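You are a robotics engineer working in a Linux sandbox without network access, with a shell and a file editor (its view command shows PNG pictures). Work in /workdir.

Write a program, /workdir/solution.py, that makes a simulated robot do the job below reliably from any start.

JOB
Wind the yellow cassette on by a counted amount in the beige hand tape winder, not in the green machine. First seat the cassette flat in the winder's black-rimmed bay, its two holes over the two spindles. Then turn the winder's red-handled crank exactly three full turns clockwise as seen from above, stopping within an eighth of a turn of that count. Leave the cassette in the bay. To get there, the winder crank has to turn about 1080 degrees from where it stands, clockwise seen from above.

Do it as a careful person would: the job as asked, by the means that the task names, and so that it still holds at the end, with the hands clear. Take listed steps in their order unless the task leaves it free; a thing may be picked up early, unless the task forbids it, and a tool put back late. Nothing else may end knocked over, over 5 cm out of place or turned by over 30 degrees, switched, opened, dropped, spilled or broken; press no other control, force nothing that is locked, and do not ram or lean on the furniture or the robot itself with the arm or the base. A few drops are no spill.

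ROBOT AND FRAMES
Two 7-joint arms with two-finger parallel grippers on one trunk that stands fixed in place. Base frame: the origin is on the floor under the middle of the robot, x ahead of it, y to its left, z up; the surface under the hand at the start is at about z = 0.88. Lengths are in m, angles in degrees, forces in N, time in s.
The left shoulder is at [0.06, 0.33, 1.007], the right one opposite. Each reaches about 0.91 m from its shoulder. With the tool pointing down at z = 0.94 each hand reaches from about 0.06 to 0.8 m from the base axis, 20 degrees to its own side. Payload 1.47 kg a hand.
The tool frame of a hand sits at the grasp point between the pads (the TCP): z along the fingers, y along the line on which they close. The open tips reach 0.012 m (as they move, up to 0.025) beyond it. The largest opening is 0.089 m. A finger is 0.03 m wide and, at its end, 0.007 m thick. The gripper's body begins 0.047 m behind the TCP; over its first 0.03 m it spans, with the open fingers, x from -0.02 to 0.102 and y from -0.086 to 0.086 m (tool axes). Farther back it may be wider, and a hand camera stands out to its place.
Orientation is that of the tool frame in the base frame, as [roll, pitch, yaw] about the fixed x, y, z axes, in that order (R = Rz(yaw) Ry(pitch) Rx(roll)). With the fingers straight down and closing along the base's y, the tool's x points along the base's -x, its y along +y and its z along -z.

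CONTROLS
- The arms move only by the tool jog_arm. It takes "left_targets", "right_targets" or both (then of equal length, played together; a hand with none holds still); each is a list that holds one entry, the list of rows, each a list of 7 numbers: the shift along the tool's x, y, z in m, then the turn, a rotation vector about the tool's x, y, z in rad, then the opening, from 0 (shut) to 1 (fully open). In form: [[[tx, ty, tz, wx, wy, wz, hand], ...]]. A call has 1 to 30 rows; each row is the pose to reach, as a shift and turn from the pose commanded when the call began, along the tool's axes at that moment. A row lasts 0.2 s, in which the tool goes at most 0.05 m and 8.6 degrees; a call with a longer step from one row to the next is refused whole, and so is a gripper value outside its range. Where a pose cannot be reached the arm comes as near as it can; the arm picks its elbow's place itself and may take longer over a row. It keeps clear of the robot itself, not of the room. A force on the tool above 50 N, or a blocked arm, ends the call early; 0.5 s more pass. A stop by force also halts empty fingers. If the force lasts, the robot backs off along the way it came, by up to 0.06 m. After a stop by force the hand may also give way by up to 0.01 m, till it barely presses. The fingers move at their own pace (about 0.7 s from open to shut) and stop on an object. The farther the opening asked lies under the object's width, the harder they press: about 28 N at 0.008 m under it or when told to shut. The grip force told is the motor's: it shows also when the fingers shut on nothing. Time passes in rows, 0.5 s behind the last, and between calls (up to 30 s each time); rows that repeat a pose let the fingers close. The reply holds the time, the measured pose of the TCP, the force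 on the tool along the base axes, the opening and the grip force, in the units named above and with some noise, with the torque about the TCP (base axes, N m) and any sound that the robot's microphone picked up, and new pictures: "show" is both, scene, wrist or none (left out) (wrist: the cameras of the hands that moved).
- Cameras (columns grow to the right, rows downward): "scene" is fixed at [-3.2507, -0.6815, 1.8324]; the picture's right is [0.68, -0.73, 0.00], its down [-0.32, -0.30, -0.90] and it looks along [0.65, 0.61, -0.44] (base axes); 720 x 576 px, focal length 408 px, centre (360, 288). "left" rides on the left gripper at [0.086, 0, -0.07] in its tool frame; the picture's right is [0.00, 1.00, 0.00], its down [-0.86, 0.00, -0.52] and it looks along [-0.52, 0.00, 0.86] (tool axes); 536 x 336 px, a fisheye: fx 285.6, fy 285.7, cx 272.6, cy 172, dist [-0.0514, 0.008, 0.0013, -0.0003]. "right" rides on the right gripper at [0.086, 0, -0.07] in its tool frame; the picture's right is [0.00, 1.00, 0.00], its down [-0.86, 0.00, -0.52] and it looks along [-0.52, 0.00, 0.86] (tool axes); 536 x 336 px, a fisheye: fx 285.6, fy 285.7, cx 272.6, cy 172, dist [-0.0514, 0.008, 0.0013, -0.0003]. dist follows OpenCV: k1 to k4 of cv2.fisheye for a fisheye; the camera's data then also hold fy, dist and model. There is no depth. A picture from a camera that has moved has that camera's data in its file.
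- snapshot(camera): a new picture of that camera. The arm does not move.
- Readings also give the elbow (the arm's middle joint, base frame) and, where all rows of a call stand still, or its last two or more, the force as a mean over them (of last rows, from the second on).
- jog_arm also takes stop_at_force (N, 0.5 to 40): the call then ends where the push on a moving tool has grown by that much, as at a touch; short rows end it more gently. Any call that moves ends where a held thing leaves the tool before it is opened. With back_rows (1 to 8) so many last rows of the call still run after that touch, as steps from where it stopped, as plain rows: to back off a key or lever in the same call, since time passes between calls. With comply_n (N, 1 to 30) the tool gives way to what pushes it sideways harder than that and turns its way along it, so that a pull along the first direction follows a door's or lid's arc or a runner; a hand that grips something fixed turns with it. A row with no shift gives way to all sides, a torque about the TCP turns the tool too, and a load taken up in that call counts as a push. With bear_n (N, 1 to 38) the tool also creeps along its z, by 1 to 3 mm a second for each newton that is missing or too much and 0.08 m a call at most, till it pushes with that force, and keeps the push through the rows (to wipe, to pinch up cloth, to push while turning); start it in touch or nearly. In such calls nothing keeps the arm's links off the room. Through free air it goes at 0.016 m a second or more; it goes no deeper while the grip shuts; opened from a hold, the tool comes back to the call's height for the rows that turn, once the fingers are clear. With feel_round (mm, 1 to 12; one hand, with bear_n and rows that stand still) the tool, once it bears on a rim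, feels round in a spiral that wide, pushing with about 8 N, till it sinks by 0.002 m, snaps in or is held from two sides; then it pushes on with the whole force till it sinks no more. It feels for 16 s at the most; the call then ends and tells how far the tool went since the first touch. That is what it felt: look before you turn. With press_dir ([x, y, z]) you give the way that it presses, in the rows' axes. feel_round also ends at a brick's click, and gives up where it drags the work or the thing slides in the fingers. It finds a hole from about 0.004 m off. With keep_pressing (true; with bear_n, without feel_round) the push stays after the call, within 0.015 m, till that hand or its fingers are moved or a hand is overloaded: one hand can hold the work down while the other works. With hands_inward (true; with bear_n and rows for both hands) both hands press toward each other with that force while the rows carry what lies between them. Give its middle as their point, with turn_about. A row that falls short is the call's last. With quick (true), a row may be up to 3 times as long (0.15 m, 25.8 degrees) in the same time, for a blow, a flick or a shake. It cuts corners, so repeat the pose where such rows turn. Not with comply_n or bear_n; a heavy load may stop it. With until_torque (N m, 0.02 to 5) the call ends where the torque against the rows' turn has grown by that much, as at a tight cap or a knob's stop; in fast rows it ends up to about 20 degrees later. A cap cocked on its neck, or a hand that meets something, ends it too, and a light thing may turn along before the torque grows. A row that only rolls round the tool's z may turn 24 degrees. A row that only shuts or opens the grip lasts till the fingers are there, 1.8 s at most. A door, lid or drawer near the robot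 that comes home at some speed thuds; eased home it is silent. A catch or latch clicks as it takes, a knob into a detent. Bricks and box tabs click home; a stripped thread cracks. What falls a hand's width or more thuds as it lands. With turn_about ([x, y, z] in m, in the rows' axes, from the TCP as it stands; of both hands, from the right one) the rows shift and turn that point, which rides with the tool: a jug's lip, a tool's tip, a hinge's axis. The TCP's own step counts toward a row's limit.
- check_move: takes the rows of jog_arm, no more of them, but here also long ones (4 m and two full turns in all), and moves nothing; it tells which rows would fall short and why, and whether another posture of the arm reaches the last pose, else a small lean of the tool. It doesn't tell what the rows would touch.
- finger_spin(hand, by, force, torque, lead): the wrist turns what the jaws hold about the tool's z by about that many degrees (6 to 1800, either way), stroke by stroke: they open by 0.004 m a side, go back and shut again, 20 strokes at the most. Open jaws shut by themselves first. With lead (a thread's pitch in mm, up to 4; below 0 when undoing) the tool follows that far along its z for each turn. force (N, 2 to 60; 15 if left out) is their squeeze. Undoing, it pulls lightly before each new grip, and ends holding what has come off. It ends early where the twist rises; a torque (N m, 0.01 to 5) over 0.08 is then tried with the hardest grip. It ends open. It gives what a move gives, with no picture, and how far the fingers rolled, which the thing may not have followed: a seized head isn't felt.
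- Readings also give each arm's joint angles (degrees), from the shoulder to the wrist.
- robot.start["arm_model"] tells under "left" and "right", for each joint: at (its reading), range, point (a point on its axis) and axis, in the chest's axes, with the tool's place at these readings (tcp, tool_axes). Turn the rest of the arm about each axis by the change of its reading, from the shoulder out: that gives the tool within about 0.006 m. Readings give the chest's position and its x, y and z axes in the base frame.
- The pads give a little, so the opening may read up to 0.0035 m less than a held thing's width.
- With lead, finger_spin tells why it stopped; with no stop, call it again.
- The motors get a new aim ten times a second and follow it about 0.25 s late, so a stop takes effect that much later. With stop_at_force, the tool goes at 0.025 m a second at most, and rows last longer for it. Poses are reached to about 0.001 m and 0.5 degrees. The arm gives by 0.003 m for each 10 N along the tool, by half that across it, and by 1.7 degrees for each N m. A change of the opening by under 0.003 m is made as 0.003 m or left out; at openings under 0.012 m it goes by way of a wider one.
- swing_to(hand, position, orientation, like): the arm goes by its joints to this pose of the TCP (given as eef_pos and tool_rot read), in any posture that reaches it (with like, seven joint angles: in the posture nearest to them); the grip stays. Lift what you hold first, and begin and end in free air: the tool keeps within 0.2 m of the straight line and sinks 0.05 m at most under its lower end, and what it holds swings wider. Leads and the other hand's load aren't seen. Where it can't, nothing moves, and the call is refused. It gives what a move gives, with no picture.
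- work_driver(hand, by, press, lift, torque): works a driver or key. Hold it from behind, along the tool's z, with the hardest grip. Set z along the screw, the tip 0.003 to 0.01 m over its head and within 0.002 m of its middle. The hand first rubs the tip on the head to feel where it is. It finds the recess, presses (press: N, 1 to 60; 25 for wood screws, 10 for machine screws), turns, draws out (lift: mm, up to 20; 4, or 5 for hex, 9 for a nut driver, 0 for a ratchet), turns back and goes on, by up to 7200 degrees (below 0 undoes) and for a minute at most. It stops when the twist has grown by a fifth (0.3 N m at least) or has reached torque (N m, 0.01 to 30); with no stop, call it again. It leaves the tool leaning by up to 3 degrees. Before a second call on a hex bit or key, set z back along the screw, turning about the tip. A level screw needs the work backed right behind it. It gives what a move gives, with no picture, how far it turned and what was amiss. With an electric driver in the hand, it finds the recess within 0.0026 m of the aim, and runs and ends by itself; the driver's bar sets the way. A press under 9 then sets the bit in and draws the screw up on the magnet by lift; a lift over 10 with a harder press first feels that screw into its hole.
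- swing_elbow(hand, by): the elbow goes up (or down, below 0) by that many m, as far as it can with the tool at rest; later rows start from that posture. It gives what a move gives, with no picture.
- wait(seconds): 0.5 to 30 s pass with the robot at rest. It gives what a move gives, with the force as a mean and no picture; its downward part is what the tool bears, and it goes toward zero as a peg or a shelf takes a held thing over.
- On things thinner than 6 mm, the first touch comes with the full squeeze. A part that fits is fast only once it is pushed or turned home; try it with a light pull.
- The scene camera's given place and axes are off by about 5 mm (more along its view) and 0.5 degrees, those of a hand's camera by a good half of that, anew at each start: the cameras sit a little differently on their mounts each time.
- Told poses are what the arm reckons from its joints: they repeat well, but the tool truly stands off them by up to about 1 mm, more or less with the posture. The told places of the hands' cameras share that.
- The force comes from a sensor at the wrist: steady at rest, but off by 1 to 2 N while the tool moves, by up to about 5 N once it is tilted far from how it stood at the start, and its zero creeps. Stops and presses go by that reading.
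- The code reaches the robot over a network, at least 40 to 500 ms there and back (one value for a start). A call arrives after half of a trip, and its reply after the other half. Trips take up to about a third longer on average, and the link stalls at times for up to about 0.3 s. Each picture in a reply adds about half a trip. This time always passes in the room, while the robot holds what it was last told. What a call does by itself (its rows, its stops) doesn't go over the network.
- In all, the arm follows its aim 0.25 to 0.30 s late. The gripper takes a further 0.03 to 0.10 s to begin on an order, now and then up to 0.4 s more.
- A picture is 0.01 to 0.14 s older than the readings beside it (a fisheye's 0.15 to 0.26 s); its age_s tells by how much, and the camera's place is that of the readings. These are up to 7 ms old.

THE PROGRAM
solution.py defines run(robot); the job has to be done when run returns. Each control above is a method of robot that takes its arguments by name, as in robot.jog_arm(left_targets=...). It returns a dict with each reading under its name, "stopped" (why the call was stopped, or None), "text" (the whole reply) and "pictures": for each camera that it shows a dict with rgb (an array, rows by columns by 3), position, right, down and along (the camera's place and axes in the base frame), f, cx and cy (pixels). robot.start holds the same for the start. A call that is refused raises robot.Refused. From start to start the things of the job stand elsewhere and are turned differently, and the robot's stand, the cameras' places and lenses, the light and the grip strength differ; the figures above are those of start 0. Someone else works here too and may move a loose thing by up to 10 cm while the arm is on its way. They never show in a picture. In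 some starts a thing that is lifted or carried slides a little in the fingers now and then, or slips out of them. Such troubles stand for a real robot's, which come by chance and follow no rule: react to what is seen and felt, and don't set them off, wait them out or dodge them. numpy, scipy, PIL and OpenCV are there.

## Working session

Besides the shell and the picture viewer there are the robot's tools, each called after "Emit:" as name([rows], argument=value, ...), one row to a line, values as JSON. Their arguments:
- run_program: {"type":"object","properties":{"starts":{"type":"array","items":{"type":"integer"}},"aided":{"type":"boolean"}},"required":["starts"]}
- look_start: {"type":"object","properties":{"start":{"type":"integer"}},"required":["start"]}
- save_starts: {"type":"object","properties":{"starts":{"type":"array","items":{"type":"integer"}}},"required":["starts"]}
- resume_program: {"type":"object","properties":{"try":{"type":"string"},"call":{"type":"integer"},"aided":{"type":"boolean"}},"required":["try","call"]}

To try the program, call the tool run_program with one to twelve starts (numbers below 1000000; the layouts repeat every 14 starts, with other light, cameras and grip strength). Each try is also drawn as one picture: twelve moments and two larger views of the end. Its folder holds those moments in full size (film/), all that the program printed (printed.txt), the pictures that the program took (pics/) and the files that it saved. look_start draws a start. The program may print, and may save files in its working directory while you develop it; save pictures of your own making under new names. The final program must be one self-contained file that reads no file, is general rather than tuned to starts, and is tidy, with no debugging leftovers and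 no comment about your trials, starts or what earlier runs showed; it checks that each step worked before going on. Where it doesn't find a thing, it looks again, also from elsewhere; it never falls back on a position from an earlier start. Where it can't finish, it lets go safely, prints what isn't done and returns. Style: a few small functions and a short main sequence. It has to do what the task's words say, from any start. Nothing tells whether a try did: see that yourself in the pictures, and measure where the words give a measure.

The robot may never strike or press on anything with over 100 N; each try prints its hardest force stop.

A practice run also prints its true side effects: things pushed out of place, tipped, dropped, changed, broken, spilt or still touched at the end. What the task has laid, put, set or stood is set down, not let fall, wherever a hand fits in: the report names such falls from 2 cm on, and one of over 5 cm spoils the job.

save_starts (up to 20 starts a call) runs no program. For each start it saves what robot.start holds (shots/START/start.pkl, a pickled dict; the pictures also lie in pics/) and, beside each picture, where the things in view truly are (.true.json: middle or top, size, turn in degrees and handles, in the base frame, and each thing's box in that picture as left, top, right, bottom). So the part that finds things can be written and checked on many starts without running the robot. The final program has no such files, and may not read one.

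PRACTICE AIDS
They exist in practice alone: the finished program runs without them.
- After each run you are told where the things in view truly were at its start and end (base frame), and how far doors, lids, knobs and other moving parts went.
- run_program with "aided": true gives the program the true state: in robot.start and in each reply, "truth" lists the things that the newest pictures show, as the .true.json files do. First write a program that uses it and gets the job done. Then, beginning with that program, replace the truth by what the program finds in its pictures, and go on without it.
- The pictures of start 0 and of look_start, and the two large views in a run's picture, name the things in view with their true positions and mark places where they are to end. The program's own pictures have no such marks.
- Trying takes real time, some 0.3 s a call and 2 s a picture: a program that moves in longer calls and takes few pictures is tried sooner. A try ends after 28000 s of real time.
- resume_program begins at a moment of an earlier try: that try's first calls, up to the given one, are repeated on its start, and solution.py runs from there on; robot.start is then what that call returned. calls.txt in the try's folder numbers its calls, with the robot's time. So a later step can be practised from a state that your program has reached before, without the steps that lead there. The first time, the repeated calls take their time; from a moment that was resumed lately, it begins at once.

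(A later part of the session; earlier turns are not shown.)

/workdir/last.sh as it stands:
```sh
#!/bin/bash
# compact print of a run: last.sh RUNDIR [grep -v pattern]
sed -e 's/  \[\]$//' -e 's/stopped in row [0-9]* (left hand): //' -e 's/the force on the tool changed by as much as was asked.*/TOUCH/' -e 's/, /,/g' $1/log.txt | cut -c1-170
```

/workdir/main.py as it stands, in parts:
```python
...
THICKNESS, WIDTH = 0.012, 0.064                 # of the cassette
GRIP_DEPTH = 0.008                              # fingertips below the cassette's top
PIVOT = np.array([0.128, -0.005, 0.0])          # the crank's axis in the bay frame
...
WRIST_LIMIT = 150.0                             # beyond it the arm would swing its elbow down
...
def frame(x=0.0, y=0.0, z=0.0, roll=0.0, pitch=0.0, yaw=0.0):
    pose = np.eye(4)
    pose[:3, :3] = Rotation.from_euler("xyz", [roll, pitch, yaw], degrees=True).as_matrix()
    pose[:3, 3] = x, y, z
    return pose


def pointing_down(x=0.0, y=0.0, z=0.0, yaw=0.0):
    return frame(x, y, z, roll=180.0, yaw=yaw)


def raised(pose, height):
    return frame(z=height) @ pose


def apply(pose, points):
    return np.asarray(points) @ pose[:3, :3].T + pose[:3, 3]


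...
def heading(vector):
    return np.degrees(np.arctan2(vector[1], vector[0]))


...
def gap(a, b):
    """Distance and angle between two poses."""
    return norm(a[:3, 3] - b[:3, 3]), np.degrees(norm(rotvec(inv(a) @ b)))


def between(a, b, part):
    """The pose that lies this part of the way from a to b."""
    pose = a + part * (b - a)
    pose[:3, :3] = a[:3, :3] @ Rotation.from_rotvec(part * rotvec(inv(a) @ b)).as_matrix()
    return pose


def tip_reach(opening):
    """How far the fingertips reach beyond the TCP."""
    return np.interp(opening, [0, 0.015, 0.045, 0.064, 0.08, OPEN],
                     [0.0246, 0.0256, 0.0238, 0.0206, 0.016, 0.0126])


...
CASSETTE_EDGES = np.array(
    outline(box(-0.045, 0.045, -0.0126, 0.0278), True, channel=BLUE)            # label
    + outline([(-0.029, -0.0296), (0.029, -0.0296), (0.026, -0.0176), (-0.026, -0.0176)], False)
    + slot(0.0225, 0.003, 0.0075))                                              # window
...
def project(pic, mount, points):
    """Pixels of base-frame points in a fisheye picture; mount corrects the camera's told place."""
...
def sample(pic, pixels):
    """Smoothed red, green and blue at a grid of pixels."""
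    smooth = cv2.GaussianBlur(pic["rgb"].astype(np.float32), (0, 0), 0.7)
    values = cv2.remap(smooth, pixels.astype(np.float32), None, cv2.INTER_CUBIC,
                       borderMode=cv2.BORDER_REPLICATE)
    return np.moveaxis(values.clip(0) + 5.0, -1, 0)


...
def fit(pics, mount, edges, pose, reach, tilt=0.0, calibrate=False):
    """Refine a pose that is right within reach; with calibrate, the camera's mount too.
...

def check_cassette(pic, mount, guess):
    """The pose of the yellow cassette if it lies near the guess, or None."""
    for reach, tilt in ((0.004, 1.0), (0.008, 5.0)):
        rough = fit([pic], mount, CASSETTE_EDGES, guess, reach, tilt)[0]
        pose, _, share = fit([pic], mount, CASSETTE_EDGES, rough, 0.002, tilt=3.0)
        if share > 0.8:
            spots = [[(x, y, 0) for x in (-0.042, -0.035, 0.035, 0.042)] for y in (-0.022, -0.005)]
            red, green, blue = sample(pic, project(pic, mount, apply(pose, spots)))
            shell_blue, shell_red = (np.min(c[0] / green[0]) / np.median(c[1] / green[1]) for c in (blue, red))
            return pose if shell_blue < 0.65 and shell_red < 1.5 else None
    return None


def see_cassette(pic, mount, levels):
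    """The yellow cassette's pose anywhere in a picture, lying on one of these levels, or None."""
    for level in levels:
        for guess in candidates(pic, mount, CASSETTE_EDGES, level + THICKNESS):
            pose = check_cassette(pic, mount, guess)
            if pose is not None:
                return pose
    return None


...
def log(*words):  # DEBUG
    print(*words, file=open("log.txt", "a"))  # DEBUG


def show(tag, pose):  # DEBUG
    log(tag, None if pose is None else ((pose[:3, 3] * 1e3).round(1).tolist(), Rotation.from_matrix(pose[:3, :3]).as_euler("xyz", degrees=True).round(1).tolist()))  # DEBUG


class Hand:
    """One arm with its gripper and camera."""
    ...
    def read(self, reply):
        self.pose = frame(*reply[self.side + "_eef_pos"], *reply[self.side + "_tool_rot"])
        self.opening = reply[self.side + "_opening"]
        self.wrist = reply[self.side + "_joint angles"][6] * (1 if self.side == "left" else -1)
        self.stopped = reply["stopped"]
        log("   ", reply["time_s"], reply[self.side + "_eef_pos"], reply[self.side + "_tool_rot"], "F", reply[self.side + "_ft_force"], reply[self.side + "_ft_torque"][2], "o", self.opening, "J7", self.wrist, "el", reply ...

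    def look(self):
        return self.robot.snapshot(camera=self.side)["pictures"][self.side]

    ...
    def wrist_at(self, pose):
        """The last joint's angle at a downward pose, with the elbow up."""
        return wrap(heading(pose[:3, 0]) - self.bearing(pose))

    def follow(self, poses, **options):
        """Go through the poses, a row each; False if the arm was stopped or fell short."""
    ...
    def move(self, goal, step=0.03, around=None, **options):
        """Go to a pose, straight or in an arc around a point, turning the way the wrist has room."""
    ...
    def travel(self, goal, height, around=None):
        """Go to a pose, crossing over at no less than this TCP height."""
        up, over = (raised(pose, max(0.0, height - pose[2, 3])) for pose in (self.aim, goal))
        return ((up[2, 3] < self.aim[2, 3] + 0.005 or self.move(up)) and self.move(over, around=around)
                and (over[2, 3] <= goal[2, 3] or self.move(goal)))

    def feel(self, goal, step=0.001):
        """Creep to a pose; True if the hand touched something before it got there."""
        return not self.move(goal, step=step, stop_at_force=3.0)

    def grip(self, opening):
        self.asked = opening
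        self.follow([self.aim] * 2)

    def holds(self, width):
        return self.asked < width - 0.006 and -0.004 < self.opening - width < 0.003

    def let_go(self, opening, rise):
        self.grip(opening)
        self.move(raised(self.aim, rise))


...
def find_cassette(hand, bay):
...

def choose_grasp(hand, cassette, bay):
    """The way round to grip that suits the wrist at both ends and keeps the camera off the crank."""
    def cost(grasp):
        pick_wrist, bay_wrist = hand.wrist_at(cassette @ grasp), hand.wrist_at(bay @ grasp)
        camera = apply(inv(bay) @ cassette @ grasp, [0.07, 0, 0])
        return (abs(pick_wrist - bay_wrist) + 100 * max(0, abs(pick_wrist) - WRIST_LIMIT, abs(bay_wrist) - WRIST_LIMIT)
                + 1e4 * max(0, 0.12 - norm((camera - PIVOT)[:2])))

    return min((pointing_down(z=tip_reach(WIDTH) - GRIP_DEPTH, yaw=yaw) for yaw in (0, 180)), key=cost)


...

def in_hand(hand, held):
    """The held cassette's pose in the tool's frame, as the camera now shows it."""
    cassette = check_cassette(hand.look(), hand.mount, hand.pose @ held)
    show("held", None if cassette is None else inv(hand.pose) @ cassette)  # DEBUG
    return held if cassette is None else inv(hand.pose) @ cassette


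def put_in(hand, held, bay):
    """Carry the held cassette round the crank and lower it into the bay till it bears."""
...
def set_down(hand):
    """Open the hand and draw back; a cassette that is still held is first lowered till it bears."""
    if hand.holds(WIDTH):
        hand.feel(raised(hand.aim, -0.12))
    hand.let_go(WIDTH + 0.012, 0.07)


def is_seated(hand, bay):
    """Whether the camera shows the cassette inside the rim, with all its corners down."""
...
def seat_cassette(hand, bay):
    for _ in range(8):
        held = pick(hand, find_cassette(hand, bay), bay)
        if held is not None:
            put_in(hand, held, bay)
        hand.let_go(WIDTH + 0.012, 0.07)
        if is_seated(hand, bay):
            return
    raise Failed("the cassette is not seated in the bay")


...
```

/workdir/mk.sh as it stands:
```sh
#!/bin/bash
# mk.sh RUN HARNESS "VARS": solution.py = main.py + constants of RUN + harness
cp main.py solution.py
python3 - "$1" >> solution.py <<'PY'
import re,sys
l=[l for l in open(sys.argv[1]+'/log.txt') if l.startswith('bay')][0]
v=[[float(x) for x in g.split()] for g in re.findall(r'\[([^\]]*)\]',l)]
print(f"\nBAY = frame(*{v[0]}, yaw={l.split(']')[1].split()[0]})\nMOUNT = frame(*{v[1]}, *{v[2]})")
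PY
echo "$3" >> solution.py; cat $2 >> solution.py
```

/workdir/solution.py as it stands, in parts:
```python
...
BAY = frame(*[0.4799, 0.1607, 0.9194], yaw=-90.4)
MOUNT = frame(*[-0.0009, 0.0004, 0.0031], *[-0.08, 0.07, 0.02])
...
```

```bash
cd /workdir && cp main.py main_v1.py && python3 - <<'EOF'
s=open('main.py').read()
def rep(a,b):
    global s
    assert s.count(a)==1,(a,s.count(a))
    s=s.replace(a,b)
old=s[s.index('def check_cassette('):s.index('def see_cassette(')]
rep(old,'''def is_yellow(pic, mount, cassette):
    """Whether a cassette's shell is yellow, taking its label as white."""
    spots = [[(x, y, 0) for x in (-0.042, -0.038, -0.034, 0.034, 0.038, 0.042)] for y in (-0.022, -0.005)]
    red, green, blue = sample(pic, project(pic, mount, apply(cassette, spots)))
    shell_red, shell_blue = (np.mean(c[0] / green[0]) / np.median(c[1] / green[1]) for c in (red, blue))
    return shell_blue < 0.8 and shell_red < 1.4


def check_cassette(pic, mount, guess):
    """The pose of the yellow cassette if it lies near the guess, or None."""
    roughs = (fit([pic], mount, CASSETTE_EDGES, guess, reach, tilt)[0] for reach, tilt in ((0.004, 1), (0.008, 5)))
    pose, _, share = max((fit([pic], mount, CASSETTE_EDGES, rough, 0.002, tilt=3.0) for rough in roughs),
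                         key=lambda result: result[2])
    return pose if share > 0.7 and is_yellow(pic, mount, pose) else None


''')
rep('''        self.stopped = reply["stopped"]
''','''        self.torque = np.array(reply[self.side + "_ft_torque"])
        self.stopped = reply["stopped"]
''')
rep('reply[self.side + "_ft_torque"][2], "o"','reply[self.side + "_ft_torque"], "o"')
rep('''    def grip(self, opening):''','''    def free_side(self):
        """After a touch from above: the level direction away from the part of the hand that touches."""
        before = self.torque
        self.follow([raised(self.aim, -0.002)] * 3)
        away = np.cross(self.torque - before, [0, 0, 1])
        return away / (norm(away) + 0.01)

    def grip(self, opening):''')
old=s[s.index('def choose_grasp('):s.index('def in_hand(')]
rep(old,'''def choose_grasp(hand, cassette, bay, shift):
    """The way round to grip that suits the wrist at both ends and keeps the camera off the crank."""
    def cost(grasp):
        pick_wrist, bay_wrist = hand.wrist_at(cassette @ grasp), hand.wrist_at(bay @ grasp)
        camera = apply(inv(bay) @ cassette @ grasp, [0.07, 0, 0])
        return (abs(pick_wrist - bay_wrist) + 100 * max(0, abs(pick_wrist) - WRIST_LIMIT, abs(bay_wrist) - WRIST_LIMIT)
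                + 1e4 * max(0, 0.12 - norm((camera - PIVOT)[:2])))

    return min((pointing_down(shift, 0, tip_reach(WIDTH) - GRIP_DEPTH, yaw) for yaw in (0, 180)), key=cost)


def drag(hand, cassette, way):
    """Slide the cassette some way, with the shut fingertips pressed on its top."""
    top = pointing_down(*cassette[:3, 3] + [0, 0, tip_reach(0)], heading(hand.aim[:3, 0]))
    hand.move(raised(hand.aim, 0.04))
    hand.grip(0.0)
    if hand.move(raised(top, hand.aim[2, 3] - top[2, 3])) and hand.feel(raised(top, -0.01), step=0.002):
        hand.move(frame(*way) @ hand.aim, step=0.003, bear_n=5.0)
        hand.aim = hand.pose
    hand.move(raised(hand.aim, 0.02))


def pick(hand, cassette, bay, shift):
    """Grip the cassette across its width, this far from its middle.

    Gives its pose in the tool's frame, or None. Where the hand has no room, it drags the cassette clear.
    """
    grasp = choose_grasp(hand, cassette, bay, shift)
    hand.grip(WIDTH + 0.012)
    if not hand.travel(cassette @ raised(grasp, 0.09), bay[2, 3] + 0.09):
        return None
    for height, step in ((0.018, 0.005), (0.0, 0.001)):
        cassette = check_cassette(hand.look(), hand.mount, cassette)
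        show("close", cassette)  # DEBUG
        if cassette is None:
            return None
        goal = cassette @ raised(grasp, height)
        if hand.feel(goal, step) and gap(hand.pose, goal)[0] > 0.004:
            drag(hand, cassette, 0.03 * hand.free_side())
            return None
    held = inv(hand.pose) @ cassette
    hand.grip(WIDTH - 0.009)
    return held if hand.holds(WIDTH) else None


''')
rep('''    for _ in range(8):
        held = pick(hand, find_cassette(hand, bay), bay)
''','''    for shift in (0, 0, 0, 0.025, -0.025) * 2:
        held = pick(hand, find_cassette(hand, bay), bay, shift)
''')
open('main.py','w').write(s)
EOF
cat > harness.py <<'EOF'


def truth(robot, bay):
    for t in robot.snapshot(camera="left").get("truth", []):
        if t["name"] == "cassette":
            log("TRUE", t["centre"], t["yaw"], "tilt", t["tilt"], "bay", (apply(inv(bay), t["centre"]) * 1e3).round())


def run(robot):
    hand = Hand(robot, "left")
    hand.mount = MOUNT
    bay = BAY
    hand.asked = 0.055
    held = frame(0.0001, -0.0005, 0.0137, 179.6, -0.2, -179.5)
    for dx, dy, dyaw in DROPS:
        log("DROP", dx, dy, dyaw)
        goal = bay @ frame(dx, dy, 0.037, yaw=dyaw) @ inv(held)
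        if abs(hand.wrist_at(goal)) > 150:
            goal = bay @ frame(dx, dy, 0.037, yaw=dyaw + 180) @ inv(held)
        hand.travel(goal, goal[2, 3], around=apply(bay, PIVOT))
        hand.let_go(0.08, 0.07)
        truth(robot, bay)
        for shift in (0, 0, 0, 0.025, -0.025):
            held = pick(hand, find_cassette(hand, bay), bay, shift)
            if held is not None:
                break
            hand.let_go(WIDTH + 0.012, 0.07)
            truth(robot, bay)
        if held is None:
            log("GAVE UP")
            return
    put_in(hand, held, bay)
    hand.let_go(WIDTH + 0.012, 0.07)
    log("seated", is_seated(hand, bay))
EOF
cat > ev.sh <<'EOF'
#!/bin/bash
# events of a run
./last.sh $1 | awk '/^    /{ if ($0 ~ /left the tool/) print "LOST", $1,$2,$3; else if ($0 ~ /TOUCH/) print "touch",$1,$2; else if ($0 ~ /stopped|blocked|force|\[.[a-z]/) print; next} {print}' | sed -e 's/ mount.*//' -e 's/(\[/[/g' -e 's/\])/]/g'; cat $1/printed.txt | tail -5
EOF
chmod +x ev.sh; ./mk.sh runs/010_start1 harness.py "DROPS=[(0.0,-0.115,0),(0.0,-0.03,0),(0.01,-0.02,30)]"
```

```text
(no output)
```

Emit:
resume_program(try="runs/010_start1", call=29, aided=true)

```text
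start 1: the program ran to its end; ended at 239 s after 98 calls; force stops 0; side effects: none; picture: runs/015_start1/film.png
truly, at the start (base frame, m): cassette middle [0.225, -0.074, 0.886], turned -177.0 degrees; winder bay top [0.48, 0.16, 0.92], turned -90.0 degrees; drive duplicator middle [-2.801, 0.553, 0.891], turned -106.0 degrees; winder crank middle [0.475, 0.005, 0.945], turned to 0.0 degrees (shut 0.0, open 360.0); polisher lid middle [0.457, -0.29, 0.94], turned to -0.0 degrees (shut 0.0, open 100.0); cassette middle [0.3, -0.219, 0.886], turned 90.0 degrees; polisher drive hub middle [0.47, -0.29, 0.927], turned to 0.0 degrees (shut 0.0, open 360.0); polisher crank middle [0.47, -0.464, 0.95], turned to 0.0 degrees (shut 0.0, open 360.0); badge blank middle [0.39, 0.47, 0.882], turned -90.0 degrees
truly, at the end (base frame, m): cassette middle [0.481, 0.16, 0.926], turned -90.0 degrees; winder bay top [0.48, 0.16, 0.92], turned -90.0 degrees; drive duplicator middle [-2.801, 0.553, 0.891], turned -106.0 degrees; winder crank middle [0.475, 0.005, 0.945], turned to 0.0 degrees (shut 0.0, open 360.0); polisher crank middle [0.47, -0.464, 0.95], turned to 0.0 degrees (shut 0.0, open 360.0); polisher lid middle [0.457, -0.29, 0.94], turned to -0.0 degrees (shut 0.0, open 100.0); polisher drive hub middle [0.47, -0.29, 0.927], turned to 0.0 degrees (shut 0.0, open 360.0); cassette middle [0.3, -0.219, 0.886], turned 90.0 degrees
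truly, parts that move: winder crank turns from 0 (shut) to 360 (open) degrees: 0 at the start, 0 to 0 on the way, 0 at the end; polisher lid turns from 0 (shut) to 100 (open) degrees: -0 at the start, -0 to -0 on the way, -0 at the end; polisher drive hub turns from 0 (shut) to 360 (open) degrees: 0 at the start, 0 to 0 on the way, 0 at the end; polisher crank turns from 0 (shut) to 360 (open) degrees: 0 at the start, 0 to 0 on the way, 0 at the end; winder spindle turns from 0 (shut) to 360 (open) degrees: 0 at the start, 0 to 0 on the way, 0 at the end
```

```bash
cd /workdir && ./ev.sh $(ls -d runs/* | tail -1)
```

```text
DROP 0.0 -0.115 0
TRUE [0.363,0.163,0.886] -92.0 tilt 0 bay [  -1. -117.  -33.]
TRUE [0.3,-0.219,0.886] 90.0 tilt 0 bay [ 381. -177.  -33.]
found [362.2,164.8,892.3],[1.2,-0.3,-92.3]
close [362.5,164.7,892.0],[0.7,0.3,-92.3]
touch 79.8 [0.3614,0.1644,0.9361]
touch 93.0 [0.3632,0.1647,0.916]
TRUE [0.373,0.178,0.886] -90.0 tilt 0 bay [ -17. -107.  -33.]
TRUE [0.3,-0.219,0.886] 90.0 tilt 0 bay [ 381. -177.  -33.]
found [372.2,179.2,892.8],[1.2,-0.0,-90.3]
close [372.1,179.0,892.3],[0.8,0.5,-90.2]
touch 113.8 [0.3726,0.1787,0.9362]
touch 127.0 [0.3725,0.1788,0.9161]
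TRUE [0.35,0.191,0.886] -90.0 tilt 0 bay [ -29. -130.  -33.]
TRUE [0.3,-0.219,0.886] 90.0 tilt 0 bay [ 381. -177.  -33.]
found [349.8,192.1,892.2],[1.4,-0.5,-90.2]
close [349.8,190.5,892.2],[0.0,-0.1,-90.4]
close [350.3,190.6,891.9],[-0.1,-0.2,-90.3]
DROP 0.0 -0.03 0
TRUE [0.447,0.161,0.931] -90.0 tilt 9 bay [ -0. -33.  12.]
TRUE [0.3,-0.219,0.886] 90.0 tilt 0 bay [ 381. -177.  -33.]
found [447.0,161.1,937.2],[-8.4,0.0,-90.6]
close [447.7,162.6,937.2],[-8.6,0.5,-90.7]
close [447.2,162.5,936.8],[-9.0,0.2,-90.6]
DROP 0.01 -0.02 30
TRUE [0.457,0.149,0.933] -62.0 tilt 8 bay [ 12. -23.  14.]
TRUE [0.3,-0.219,0.886] 90.0 tilt 0 bay [ 381. -177.  -33.]
found [453.3,154.1,932.7],[-1.6,21.0,-63.3]
close None
TRUE [0.457,0.149,0.933] -62.0 tilt 8 bay [ 12. -23.  14.]
TRUE [0.3,-0.219,0.886] 90.0 tilt 0 bay [ 381. -177.  -33.]
found [455.1,150.7,940.0],[8.4,-3.1,-62.4]
close [455.1,150.2,939.6],[8.1,-3.3,-62.3]
close [455.2,149.8,939.0],[7.7,-3.3,-62.4]
held [0.5,-0.2,13.0],[180.0,0.3,-179.9]
touch 236.3 [0.4805,0.16,0.9453]
down [0.2,0.4,0.9],[0.1,0.0,0.1]
seated? [-0.0,0.5,0.6],[0.9,0.4,0.1]
seated True
```

```bash
cd /workdir && ./last.sh runs/015_start1 | sed -n 8,48p
```

```text
    69.5 [0.3645,0.1615,1.1299] [179.6,-0.1,90.3] F [-0.3,0.1,0.0] [-0.03,-0.04,0.01] o 0.0799 J7 118.8 el 1.2958
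found ([362.2,164.8,892.3],[1.2,-0.3,-92.3])
    72.8 [0.3645,0.1614,1.1297] [179.7,-0.1,90.3] F [-0.5,0.2,-0.2] [-0.05,-0.07,0.01] o 0.076 J7 118.8 el 1.2958
    74.7 [0.3589,0.1654,1.0092] [178.6,0.2,87.7] F [-0.6,0.0,0.1] [-0.01,-0.08,0.0] o 0.076 J7 116.7 el 1.2909
    75.8 [0.3598,0.1649,0.9947] [178.6,0.2,87.7] F [-0.6,0.3,0.1] [-0.05,-0.08,0.02] o 0.076 J7 116.7 el 1.2919
close ([362.5,164.7,892.0],[0.7,0.3,-92.3])
    79.8 [0.3614,0.1644,0.9361] [179.1,0.0,87.6] F [-0.5,-0.1,1.6] [0.0,-0.08,-0.01] o 0.076 J7 116.4 el 1.2969 TOUCH
    81.1 [0.3614,0.1641,0.9343] [179.4,-0.4,87.6] F [-1.4,0.0,0.8] [-0.08,-0.02,0.0] o 0.076 J7 116.6 el 1.2981
    82.4 [0.3613,0.1645,0.9736] [179.4,-0.3,87.6] F [-0.4,0.2,-0.2] [-0.05,-0.05,0.0] o 0.076 J7 116.3 el 1.2939
    84.2 [0.3613,0.1644,0.9735] [179.4,-0.3,87.6] F [-0.6,0.1,0.1] [-0.03,-0.08,0.01] o 0.0 J7 116.3 el 1.295
    85.3 [0.363,0.1644,0.9737] [179.8,0.0,87.6] F [-0.3,0.0,0.0] [-0.02,-0.05,-0.01] o 0.0 J7 115.9 el 1.295
    89.6 [0.3629,0.1651,0.9381] [179.8,-0.1,87.6] F [-0.3,0.3,0.2] [-0.06,-0.04,0.0] o 0.0 J7 115.7 el 1.2981
    93.0 [0.3632,0.1647,0.916] [179.8,-0.1,87.6] F [-0.5,0.7,0.4] [-0.09,-0.06,0.0] o 0.0 J7 115.7 el 1.3 TOUCH
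    95.9 [0.3791,0.1862,0.916] [-179.7,0.0,87.5] F [-2.8,-1.5,5.6] [-0.07,0.02,0.0] o 0.0 J7 111.8 el 1.3011
    97.0 [0.3792,0.1871,0.9336] [-179.7,-0.1,87.6] F [-0.3,0.3,0.0] [-0.06,-0.05,0.0] o 0.0 J7 111.8 el 1.299
    98.7 [0.3788,0.1867,0.9344] [-180.0,0.1,87.5] F [-1.2,0.6,1.9] [-0.01,-0.1,0.05] o 0.076 J7 111.7 el 1.2991
    100.2 [0.3787,0.1868,1.0043] [-179.9,-0.1,87.5] F [-0.2,0.0,0.0] [0.0,-0.03,0.0] o 0.0756 J7 111.6 el 1.2949
TRUE [0.373,0.178,0.886] -90.0 tilt 0 bay [ -17. -107.  -33.]
TRUE [0.3,-0.219,0.886] 90.0 tilt 0 bay [ 381. -177.  -33.]
    101.8 [0.3788,0.1864,1.039] [-179.9,-0.1,87.5] F [-0.2,0.4,-0.2] [-0.07,-0.03,0.0] o 0.0756 J7 111.5 el 1.295
    103.5 [0.3784,0.1867,1.1291] [-179.9,-0.1,87.5] F [-0.4,0.3,-0.1] [-0.06,-0.05,0.01] o 0.0756 J7 111.9 el 1.2971
found ([372.2,179.2,892.8],[1.2,-0.0,-90.3])
    106.7 [0.3784,0.1868,1.129] [-179.9,-0.1,87.4] F [-0.2,0.2,-0.1] [-0.04,-0.02,0.01] o 0.0756 J7 111.9 el 1.2971
    108.6 [0.3704,0.1797,1.0084] [178.8,0.0,89.7] F [-0.6,0.3,0.0] [-0.05,-0.09,0.0] o 0.0756 J7 115.1 el 1.292
    109.7 [0.3704,0.1792,0.9949] [178.8,0.0,89.7] F [-0.6,0.5,0.0] [-0.07,-0.09,0.0] o 0.0756 J7 115.1 el 1.293
close ([372.1,179.0,892.3],[0.8,0.5,-90.2])
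    113.8 [0.3726,0.1787,0.9362] [178.9,-0.3,89.7] F [-1.2,0.7,0.8] [-0.08,-0.12,-0.01] o 0.0756 J7 115.2 el 1.298 TOUCH
    115.1 [0.372,0.1789,0.9357] [178.7,-0.3,89.7] F [0.5,0.5,2.5] [-0.11,-0.17,0.01] o 0.076 J7 115.2 el 1.2971
    116.4 [0.3717,0.1788,0.9737] [179.1,-0.4,89.7] F [-0.3,0.2,-0.3] [-0.03,-0.04,-0.01] o 0.0756 J7 115.0 el 1.2949
    118.1 [0.3717,0.1788,0.9736] [179.1,-0.4,89.7] F [-0.4,0.2,-0.2] [-0.03,-0.06,-0.01] o 0.0 J7 115.0 el 1.2949
    119.2 [0.372,0.1786,0.9741] [-179.9,-0.2,89.7] F [-0.5,0.3,0.0] [-0.04,-0.07,0.01] o 0.0 J7 114.5 el 1.2959
    123.6 [0.3716,0.1788,0.9373] [-179.8,-0.2,89.7] F [-0.8,0.2,0.0] [-0.03,-0.12,-0.01] o 0.0 J7 114.5 el 1.2981
    127.0 [0.3725,0.1788,0.9161] [-179.9,-0.2,89.7] F [-0.5,0.3,0.0] [-0.05,-0.07,0.01] o 0.0 J7 114.4 el 1.3001 TOUCH
    129.7 [0.3513,0.191,0.9159] [179.8,-0.1,89.7] F [0.7,-0.4,4.6] [-0.12,-0.05,0.02] o 0.0 J7 113.8 el 1.294
    130.8 [0.3499,0.1919,0.9322] [-179.9,-0.2,89.7] F [-0.2,0.2,-0.1] [-0.04,-0.02,-0.01] o 0.0 J7 113.7 el 1.292
    132.6 [0.3499,0.1918,0.9322] [-179.9,-0.2,89.7] F [0.0,0.2,0.1] [-0.03,0.0,0.0] o 0.076 J7 113.7 el 1.292
    134.1 [0.3501,0.1924,1.0031] [-179.9,-0.2,89.7] F [-0.4,0.1,0.0] [-0.03,-0.05,0.0] o 0.076 J7 113.3 el 1.2862
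TRUE [0.35,0.191,0.886] -90.0 tilt 0 bay [ -29. -130.  -33.]
TRUE [0.3,-0.219,0.886] 90.0 tilt 0 bay [ 381. -177.  -33.]
    135.6 [0.3496,0.1924,1.0382] [-179.9,-0.2,89.7] F [-0.3,0.3,-0.4] [-0.04,-0.04,0.01] o 0.076 J7 113.2 el 1.2851
    137.3 [0.3504,0.1929,1.129] [180.0,0.1,89.7] F [-0.4,0.4,-0.2] [-0.06,-0.05,0.01] o 0.076 J7 113.3 el 1.289
```

```bash
cd /workdir && python3 - <<'EOF'
s=open('main.py').read()
def rep(a,b):
    global s
    assert s.count(a)==1,(a,s.count(a))
    s=s.replace(a,b)
old=s[s.index('    def free_side('):s.index('    def grip(self')]
rep(old,'''    def press(self, force, way=(0.0, 0.0, 0.0)):
        """Bear on what the hand touches, and keep bearing while it goes some way."""
        goal = frame(*way) @ self.aim
        self.follow([self.aim] * 5 + [between(self.aim, goal, part) for part in np.linspace(0, 1, 12)], bear_n=force)
        self.aim = self.pose

    def free_side(self):
        """After a touch from above: the level direction away from the part of the hand that touches."""
        before = self.torque
        self.press(8.0)
        away = np.cross(self.torque - before, [0, 0, 1])
        return away / (norm(away) + 0.01)

''')
rep('''        hand.move(frame(*way) @ hand.aim, step=0.003, bear_n=5.0)
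        hand.aim = hand.pose
''','''        hand.press(5.0, way)
''')
open('main.py','w').write(s)
EOF
./mk.sh runs/010_start1 harness.py "DROPS=[(0.0,-0.115,0),(0.0,-0.10,80),(0.0,-0.09,45),(0.0,-0.085,90),(0,-0.07,0)]"
```

```text
(no output)
```

Emit:
resume_program(try="runs/010_start1", call=29, aided=true)

```text
start 1: the program ran to its end; ended at 262 s after 103 calls; force stops 0; side effects: none; picture: runs/016_start1/film.png
truly, at the start (base frame, m): cassette middle [0.225, -0.074, 0.886], turned -177.0 degrees; winder bay top [0.48, 0.16, 0.92], turned -90.0 degrees; drive duplicator middle [-2.801, 0.553, 0.891], turned -106.0 degrees; winder crank middle [0.475, 0.005, 0.945], turned to 0.0 degrees (shut 0.0, open 360.0); polisher lid middle [0.457, -0.29, 0.94], turned to -0.0 degrees (shut 0.0, open 100.0); cassette middle [0.3, -0.219, 0.886], turned 90.0 degrees; polisher drive hub middle [0.47, -0.29, 0.927], turned to 0.0 degrees (shut 0.0, open 360.0); polisher crank middle [0.47, -0.464, 0.95], turned to 0.0 degrees (shut 0.0, open 360.0); badge blank middle [0.39, 0.47, 0.882], turned -90.0 degrees
truly, at the end (base frame, m): cassette middle [0.48, 0.16, 0.926], turned 90.0 degrees; winder bay top [0.48, 0.16, 0.92], turned -90.0 degrees; drive duplicator middle [-2.801, 0.553, 0.891], turned -106.0 degrees; winder crank middle [0.475, 0.005, 0.945], turned to 0.0 degrees (shut 0.0, open 360.0); polisher crank middle [0.47, -0.464, 0.95], turned to 0.0 degrees (shut 0.0, open 360.0); polisher lid middle [0.457, -0.29, 0.94], turned to -0.0 degrees (shut 0.0, open 100.0); polisher drive hub middle [0.47, -0.29, 0.927], turned to 0.0 degrees (shut 0.0, open 360.0); cassette middle [0.3, -0.219, 0.886], turned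 90.0 degrees
truly, parts that move: winder crank turns from 0 (shut) to 360 (open) degrees: 0 at the start, 0 to 0 on the way, 0 at the end; polisher lid turns from 0 (shut) to 100 (open) degrees: -0 at the start, -0 to -0 on the way, -0 at the end; polisher drive hub turns from 0 (shut) to 360 (open) degrees: 0 at the start, 0 to 0 on the way, 0 at the end; polisher crank turns from 0 (shut) to 360 (open) degrees: 0 at the start, 0 to 0 on the way, 0 at the end; winder spindle turns from 0 (shut) to 360 (open) degrees: 0 at the start, 0 to 0 on the way, 0 at the end
```

```bash
cd /workdir && ./ev.sh $(ls -d runs/* | tail -1) | grep -v 'TRUE .0.3,-0.219'
```

```text
DROP 0.0 -0.115 0
TRUE [0.363,0.163,0.886] -92.0 tilt 0 bay [  -1. -117.  -33.]
found [362.2,164.7,892.3],[1.1,-0.3,-92.4]
close [362.4,164.4,892.5],[0.2,0.6,-92.3]
touch 80.1 [0.3606,0.1643,0.9337]
touch 95.0 [0.3621,0.1641,0.9162]
TRUE [0.333,0.165,0.886] -92.0 tilt 0 bay [  -3. -147.  -33.]
found [332.5,166.2,892.6],[1.6,0.5,-92.2]
close [333.0,164.6,892.3],[0.5,-0.2,-92.4]
close [333.0,164.6,891.8],[-0.1,-0.2,-92.4]
DROP 0.0 -0.1 80
TRUE [0.36,0.152,0.906] 0.0 tilt 24 bay [  10. -120.  -13.]
found [358.4,151.9,912.1],[0.3,-24.3,0.1]
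close [357.8,151.7,911.6],[0.5,-24.6,0.0]
close [357.9,151.8,911.7],[0.4,-24.5,-0.0]
DROP 0.0 -0.09 45
TRUE [0.35,0.155,0.886] -64.0 tilt 0 bay [   7. -130.  -33.]
found [350.1,155.0,893.0],[0.6,-0.3,-64.1]
close [349.0,156.0,892.1],[0.9,0.7,-63.9]
close [349.0,155.6,892.0],[0.3,0.4,-64.0]
DROP 0.0 -0.085 90
TRUE [0.361,0.176,0.906] -180.0 tilt 25 bay [ -14. -119.  -13.]
found [354.6,177.6,911.1],[4.8,15.0,-179.2]
close [358.7,178.0,912.2],[0.6,24.7,179.9]
close [358.5,177.8,911.7],[0.2,24.8,179.6]
DROP 0 -0.07 0
TRUE [0.346,0.16,0.886] -97.0 tilt 180 bay [   2. -134.  -33.]
found [346.7,161.9,891.4],[0.9,0.3,82.7]
close [346.6,160.6,891.8],[0.9,0.1,82.7]
close [347.0,160.5,891.8],[0.6,0.2,82.7]
held [1.4,-0.5,12.8],[179.7,-0.4,-179.2]
touch 258.4 [0.4802,0.1597,0.9454]
down [-0.3,-0.2,1.2],[-0.2,-0.3,-0.1]
seated? [-0.3,0.1,0.7],[0.7,0.5,0.3]
seated True
```

```bash
cd /workdir && python3 - <<'EOF'
import cv2,glob,numpy as np,os
f=sorted(glob.glob('runs/016_start1/pics/*_left.png'),key=lambda x:int(os.path.basename(x).split('_')[0]))
print(f[-14:])
cv2.imwrite('tmp/a.png',np.vstack([np.hstack([cv2.imread(x) for x in f[-3:]]),np.hstack([cv2.imread(x) for x in f[-9:-6]])]))
EOF
```

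```text
['runs/016_start1/pics/107_left.png', 'runs/016_start1/pics/109_left.png', 'runs/016_start1/pics/114_left.png', 'runs/016_start1/pics/116_left.png', 'runs/016_start1/pics/125_left.png', 'runs/016_start1/pics/127_left.png', 'runs/016_start1/pics/130_left.png', 'runs/016_start1/pics/133_left.png', 'runs/016_start1/pics/141_left.png', 'runs/016_start1/pics/143_left.png', 'runs/016_start1/pics/149_left.png', 'runs/016_start1/pics/151_left.png', 'runs/016_start1/pics/158_left.png', 'runs/016_start1/pics/164_left.png']
```

View /workdir/tmp/a.png

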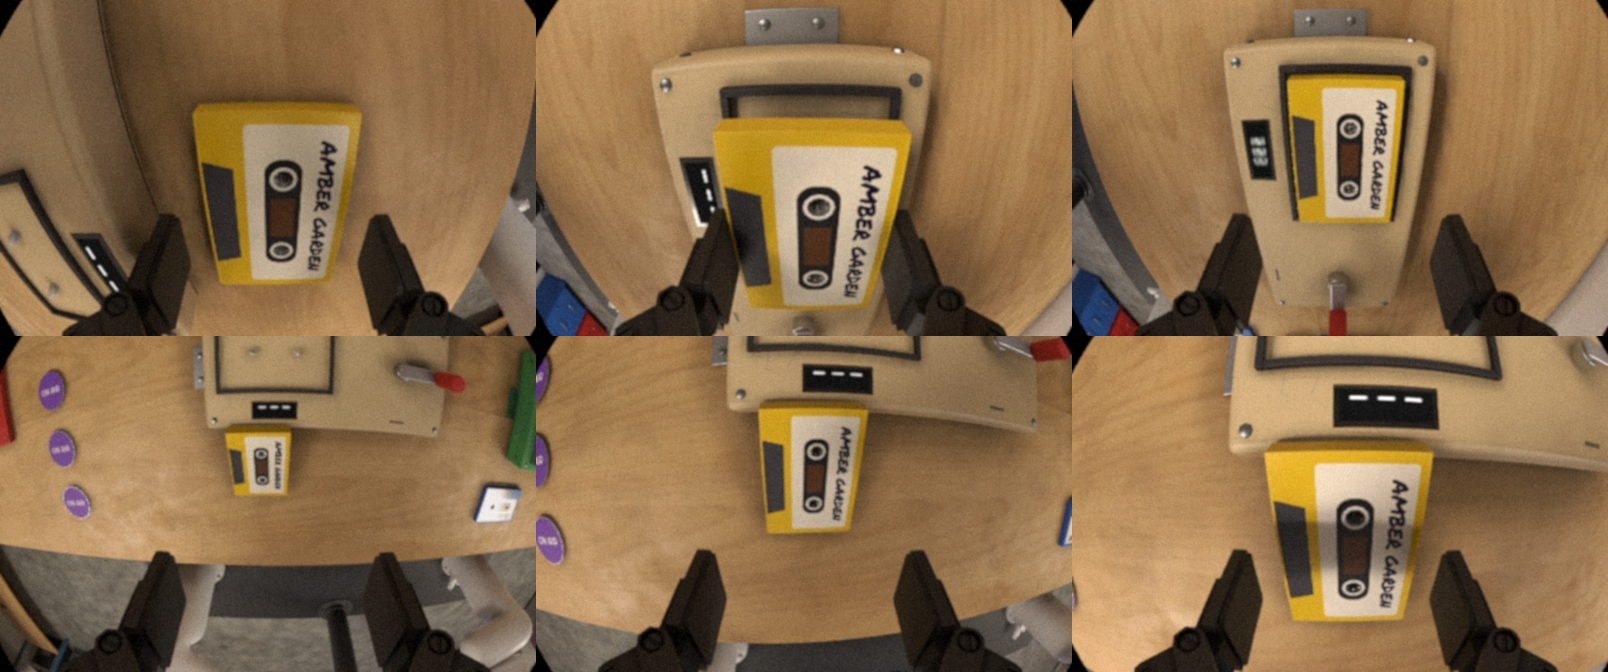

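```bash
cd /workdir && python3 - <<'EOF'
s=open('main.py').read()
def rep(a,b):
    global s
    assert s.count(a)==1,(a,s.count(a))
    s=s.replace(a,b)
rep('''            put_in(hand, held, bay)
        hand.let_go(WIDTH + 0.012, 0.07)
''','''            put_in(hand, held, bay)
        set_down(hand)
''')
open('main.py','w').write(s)
EOF
./mk.sh runs/010_start1 harness.py "DROPS=[(0.0,-0.103,0),(0.0,-0.098,8),(0.0,-0.094,-15),(-0.095,-0.02,0),(-0.09,-0.02,90),(-0.075,-0.07,45)]"
```

```text
(no output)
```

Emit:
resume_program(try="runs/010_start1", call=29, aided=true)

```text
start 1: the program ran to its end; ended at 361 s after 157 calls; force stops 0; side effects: none; picture: runs/017_start1/film.png
truly, at the start (base frame, m): cassette middle [0.225, -0.074, 0.886], turned -177.0 degrees; winder bay top [0.48, 0.16, 0.92], turned -90.0 degrees; drive duplicator middle [-2.801, 0.553, 0.891], turned -106.0 degrees; winder crank middle [0.475, 0.005, 0.945], turned to 0.0 degrees (shut 0.0, open 360.0); polisher lid middle [0.457, -0.29, 0.94], turned to -0.0 degrees (shut 0.0, open 100.0); cassette middle [0.3, -0.219, 0.886], turned 90.0 degrees; polisher drive hub middle [0.47, -0.29, 0.927], turned to 0.0 degrees (shut 0.0, open 360.0); polisher crank middle [0.47, -0.464, 0.95], turned to 0.0 degrees (shut 0.0, open 360.0); badge blank middle [0.39, 0.47, 0.882], turned -90.0 degrees
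truly, at the end (base frame, m): cassette middle [0.481, 0.16, 0.926], turned 90.0 degrees; winder bay top [0.48, 0.16, 0.92], turned -90.0 degrees; drive duplicator middle [-2.801, 0.553, 0.891], turned -106.0 degrees; winder crank middle [0.475, 0.005, 0.945], turned to 0.0 degrees (shut 0.0, open 360.0); polisher crank middle [0.47, -0.464, 0.95], turned to 0.0 degrees (shut 0.0, open 360.0); polisher lid middle [0.457, -0.29, 0.94], turned to -0.0 degrees (shut 0.0, open 100.0); polisher drive hub middle [0.47, -0.29, 0.927], turned to 0.0 degrees (shut 0.0, open 360.0); cassette middle [0.3, -0.219, 0.886], turned 90.0 degrees
truly, parts that move: winder crank turns from 0 (shut) to 360 (open) degrees: 0 at the start, 0 to 0 on the way, 0 at the end; polisher lid turns from 0 (shut) to 100 (open) degrees: -0 at the start, -0 to -0 on the way, -0 at the end; polisher drive hub turns from 0 (shut) to 360 (open) degrees: 0 at the start, 0 to 0 on the way, 0 at the end; polisher crank turns from 0 (shut) to 360 (open) degrees: 0 at the start, 0 to 0 on the way, 0 at the end; winder spindle turns from 0 (shut) to 360 (open) degrees: 0 at the start, 0 to 0 on the way, 0 at the end; badge press ram slides from 0 (shut) to 78 (open) mm: -0 at the start, -0 to -0 on the way, -0 at the end; badge press lever turns from 0 (shut) to 60 (open) degrees: -0 at the start, -0 to -0 on the way, -0 at the end
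```

```bash
cd /workdir && ./ev.sh $(ls -d runs/* | tail -1) | grep -v 'TRUE .0.3,-0.219'
```

```text
DROP 0.0 -0.103 0
TRUE [0.367,0.159,0.886] -93.0 tilt 0 bay [   2. -113.  -33.]
found [366.0,160.0,891.2],[2.7,-0.4,-92.5]
close [366.3,160.0,892.0],[0.4,0.3,-92.8]
touch 79.6 [0.3656,0.1598,0.9359]
touch 95.4 [0.3646,0.1604,0.916]
TRUE [0.338,0.154,0.886] -93.0 tilt 0 bay [   8. -142.  -33.]
found [337.9,155.9,893.1],[1.0,0.8,-92.8]
close [337.7,155.5,892.4],[0.9,0.5,-92.9]
close [337.7,155.4,891.8],[0.1,0.3,-92.9]
DROP 0.0 -0.098 8
TRUE [0.368,0.147,0.886] -93.0 tilt 0 bay [  14. -112.  -33.]
found [367.1,148.4,891.2],[1.2,-0.5,-93.4]
close [367.2,148.5,892.3],[0.5,0.3,-93.5]
touch 143.0 [0.366,0.1487,0.9359]
touch 158.3 [0.3658,0.1484,0.916]
TRUE [0.34,0.142,0.886] -93.0 tilt 0 bay [  20. -140.  -33.]
found [339.4,143.6,892.4],[2.4,-0.4,-93.3]
close [339.1,143.9,892.2],[0.6,0.3,-93.4]
close [339.1,143.5,892.2],[0.3,0.1,-93.5]
DROP 0.0 -0.094 -15
TRUE [0.346,0.168,0.886] -85.0 tilt 180 bay [  -6. -134.  -33.]
found [346.9,169.5,892.7],[0.4,-0.1,94.9]
close [346.7,168.1,891.7],[1.1,-0.1,95.1]
close [346.8,168.2,891.8],[0.3,0.1,95.0]
DROP -0.095 -0.02 0
TRUE [0.461,0.274,0.907] 93.0 tilt 156 bay [-113.  -20.  -12.]
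found [460.5,276.9,911.7],[1.0,-21.9,-87.5]
close [460.4,276.9,912.4],[-0.5,-24.6,-87.5]
close [460.7,276.5,912.6],[-1.0,-24.8,-87.5]
DROP -0.09 -0.02 90
TRUE [0.461,0.274,0.887] -174.0 tilt 178 bay [-113.  -20.  -32.]
found [461.3,274.1,892.9],[-0.7,0.5,5.2]
close [461.2,273.7,892.8],[-1.7,0.1,5.1]
touch 271.9 [0.4617,0.2754,0.9357]
touch 287.2 [0.4611,0.2743,0.9176]
TRUE [0.469,0.3,0.886] -175.0 tilt 180 bay [-139.  -12.  -33.]
found [470.1,300.2,892.5],[1.2,0.2,5.1]
close [470.1,300.1,892.1],[0.6,0.0,5.1]
close [470.2,300.2,891.6],[0.1,-0.1,5.1]
DROP -0.075 -0.07 45
TRUE [0.41,0.29,0.886] 136.0 tilt 180 bay [-129.  -71.  -33.]
found [410.5,289.7,891.8],[0.2,0.3,-44.3]
close [409.3,290.9,892.3],[0.5,0.2,-44.3]
close [409.2,291.0,891.7],[0.2,0.4,-44.4]
held [0.4,-0.3,12.4],[-179.9,0.0,-179.5]
touch 357.9 [0.4806,0.1604,0.9454]
down [-0.1,0.4,1.6],[-0.0,0.2,0.0]
seated? [-0.4,0.3,0.3],[0.6,0.3,0.3]
seated True
```

```bash
cd /workdir && grep -n "def \|^class " main.py | wc -l && grep -n "snapshot" runs/010_start12/calls.txt | head -20; ./last.sh runs/010_start12 | grep -n -B4 -A2 "^held"; sed -n 50,62p runs/010_start12/calls.txt; ./mk.sh runs/010_start1 harness.py "DROPS=[(0.0,-0.040,0),(0.0,-0.05,0),(0.004,-0.006,0),(0.03,-0.02,60),(0.0,-0.01,90),(0.05,-0.04,-20),(0.0,0.0,180)]"
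```

```text
63
3:3 8.8 s snapshot
5:5 12.7 s snapshot
7:7 16.6 s snapshot
16:16 33.1 s snapshot
18:18 40.7 s snapshot
20:20 48.8 s snapshot
22:22 57.3 s snapshot
26:26 67.1 s snapshot
29:29 70.4 s snapshot
31:31 72.2 s snapshot
35:35 78.4 s snapshot
37:37 80.4 s snapshot
40:40 83.7 s snapshot
43:43 87.0 s snapshot
47:47 93.1 s snapshot
49:49 95.2 s snapshot
54:54 108.2 s snapshot
59:59 116.9 s snapshot
61:61 119.3 s snapshot
71:71 140.8 s snapshot
50-    100.2 [0.2579,0.3541,0.9048] [179.6,-0.2,-15.4] F [-0.2,-0.4,-0.3] 0.0 o 0.0756 J7 1.6 el 1.171
51-    101.5 [0.258,0.3541,0.9051] [179.6,-0.2,-15.4] F [-0.3,-0.3,0.2] 0.0 o 0.064 J7 1.6 el 1.171
52-    103.1 [0.2577,0.3541,0.9708] [179.6,-0.2,-15.5] F [0.2,-0.3,-0.6] 0.0 o 0.064 J7 1.9 el 1.1712
53-    108.0 [0.4797,0.1598,0.97] [-179.8,0.2,-89.8] F [0.0,-0.1,-0.6] -0.01 o 0.064 J7 -65.1 el 1.3022
54:held ([-0.8,0.6,12.9],[-179.6,-0.1,0.3])
55-    109.8 [0.4804,0.1601,0.9604] [179.7,0.0,-89.3] F [0.1,-0.5,-0.5] 0.0 o 0.064 J7 -65.6 el 1.302
56-    113.7 [0.4809,0.1593,0.9466] [179.7,0.0,-89.3] F [0.2,-0.4,0.2] 0.0 o 0.064 J7 -66.2 el 1.301 TOUCH
50 100.2 s jog_arm
51 101.5 s jog_arm
52 103.1 s jog_arm
53 108.0 s jog_arm
54 108.2 s snapshot
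55 109.8 s jog_arm
56 113.7 s jog_arm
57 115.1 s jog_arm
58 116.6 s jog_arm
59 116.9 s snapshot
60 119.0 s jog_arm
61 119.3 s snapshot
62 121.0 s jog_arm
```

Emit:
resume_program(try="runs/010_start1", call=29, aided=true)

```text
start 1: the program ran to its end; ended at 303 s after 128 calls; force stops 0; side effects: none; picture: runs/018_start1/film.png
truly, at the start (base frame, m): cassette middle [0.225, -0.074, 0.886], turned -177.0 degrees; winder bay top [0.48, 0.16, 0.92], turned -90.0 degrees; drive duplicator middle [-2.801, 0.553, 0.891], turned -106.0 degrees; winder crank middle [0.475, 0.005, 0.945], turned to 0.0 degrees (shut 0.0, open 360.0); polisher lid middle [0.457, -0.29, 0.94], turned to -0.0 degrees (shut 0.0, open 100.0); cassette middle [0.3, -0.219, 0.886], turned 90.0 degrees; polisher drive hub middle [0.47, -0.29, 0.927], turned to 0.0 degrees (shut 0.0, open 360.0); polisher crank middle [0.47, -0.464, 0.95], turned to 0.0 degrees (shut 0.0, open 360.0); badge blank middle [0.39, 0.47, 0.882], turned -90.0 degrees
truly, at the end (base frame, m): cassette middle [0.48, 0.16, 0.926], turned -90.0 degrees; winder bay top [0.48, 0.16, 0.92], turned -90.0 degrees; drive duplicator middle [-2.801, 0.553, 0.891], turned -106.0 degrees; winder crank middle [0.475, 0.005, 0.945], turned to 0.0 degrees (shut 0.0, open 360.0); polisher crank middle [0.47, -0.464, 0.95], turned to 0.0 degrees (shut 0.0, open 360.0); polisher lid middle [0.457, -0.29, 0.94], turned to -0.0 degrees (shut 0.0, open 100.0); badge blank middle [0.48, 0.47, 0.882], turned -90.0 degrees; badge blank middle [0.39, 0.47, 0.882], turned -90.0 degrees; polisher drive hub middle [0.47, -0.29, 0.927], turned to 0.0 degrees (shut 0.0, open 360.0); cassette middle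 [0.3, -0.219, 0.886], turned 90.0 degrees
truly, parts that move: winder crank turns from 0 (shut) to 360 (open) degrees: 0 at the start, 0 to 0 on the way, 0 at the end; polisher lid turns from 0 (shut) to 100 (open) degrees: -0 at the start, -0 to -0 on the way, -0 at the end; polisher drive hub turns from 0 (shut) to 360 (open) degrees: 0 at the start, 0 to 0 on the way, 0 at the end; polisher crank turns from 0 (shut) to 360 (open) degrees: 0 at the start, 0 to 0 on the way, 0 at the end; winder spindle turns from 0 (shut) to 360 (open) degrees: 0 at the start, 0 to 0 on the way, 0 at the end
```

```bash
cd /workdir && ./ev.sh $(ls -d runs/* | tail -1) | grep -v 'TRUE .0.3,-0.219'
```

```text
DROP 0.0 -0.04 0
TRUE [0.439,0.158,0.931] -88.0 tilt 8 bay [  3. -41.  12.]
found [437.5,159.2,936.2],[7.9,-0.2,-88.2]
close [437.3,159.3,936.6],[8.5,-0.1,-88.2]
close [437.5,159.2,936.4],[8.1,-0.0,-88.2]
DROP 0.0 -0.05 0
TRUE [0.364,0.169,0.886] -83.0 tilt 0 bay [  -7. -116.  -33.]
found [363.9,170.5,893.4],[1.3,1.2,-83.8]
close [362.9,170.0,892.3],[1.0,0.6,-83.6]
touch 102.7 [0.3625,0.1691,0.9359]
touch 118.2 [0.3621,0.1701,0.9163]
TRUE [0.334,0.169,0.886] -83.0 tilt 0 bay [  -7. -146.  -33.]
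found [333.2,170.5,892.5],[1.0,0.2,-83.4]
close [333.3,170.4,892.4],[0.5,0.5,-83.6]
close [333.3,170.0,891.9],[0.2,0.2,-83.6]
DROP 0.004 -0.006 0
TRUE [0.468,0.155,0.935] -106.0 tilt 9 bay [  6. -12.  16.]
found [466.8,156.1,940.9],[8.0,2.3,-106.5]
close [466.6,156.2,941.1],[8.6,2.8,-106.3]
close [466.5,155.9,940.5],[8.4,2.7,-106.5]
DROP 0.03 -0.02 60
TRUE [0.456,0.131,0.933] 152.0 tilt 8 bay [ 30. -24.  14.]
found [455.3,132.1,939.3],[-3.3,6.6,151.4]
close [455.5,132.0,939.5],[-3.5,6.7,151.3]
close [455.3,132.2,938.8],[-3.9,6.7,151.2]
DROP 0.0 -0.01 90
TRUE [0.467,0.161,0.935] 180.0 tilt 9 bay [ -0. -13.  16.]
found [466.6,161.5,940.9],[0.6,8.4,179.4]
close [466.8,161.5,941.1],[0.5,8.5,179.4]
close [466.7,161.7,940.8],[0.2,8.8,179.3]
DROP 0.05 -0.04 -20
TRUE [0.439,0.109,0.931] -109.0 tilt 8 bay [ 52. -41.  12.]
found [438.5,110.9,937.2],[7.9,2.7,-109.6]
close [438.0,110.9,937.1],[7.8,3.2,-109.6]
close [437.7,110.8,936.7],[7.8,3.0,-109.7]
DROP 0.0 0.0 180
TRUE [0.483,0.161,0.935] 90.0 tilt 11 bay [-0.  3. 16.]
found [484.8,160.9,941.2],[11.3,-0.0,89.6]
close [485.1,161.8,941.2],[11.7,-0.0,89.6]
close [485.2,161.9,941.1],[10.7,-0.0,89.7]
held [-0.1,-0.4,13.2],[179.6,-0.1,0.2]
touch 300.1 [0.4796,0.1602,0.9456]
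down [0.4,0.2,1.0],[-0.0,-0.0,0.2]
seated? [0.7,-0.1,0.5],[0.3,-0.3,0.0]
seated True
```

```bash
cd /workdir && sed -i 's/    held = frame(0.0001, -0.0005, 0.0137, 179.6, -0.2, -179.5)/    held = pointing_down(0, 0, 0.013, HELDYAW)/' harness.py && ./mk.sh runs/010_start12 harness.py "HELDYAW=0; DROPS=[(0.066,-0.18,20),(0.03,-0.15,60),(0.066,-0.145,0),(0.066,-0.112,0)]"
```

```text
(no output)
```

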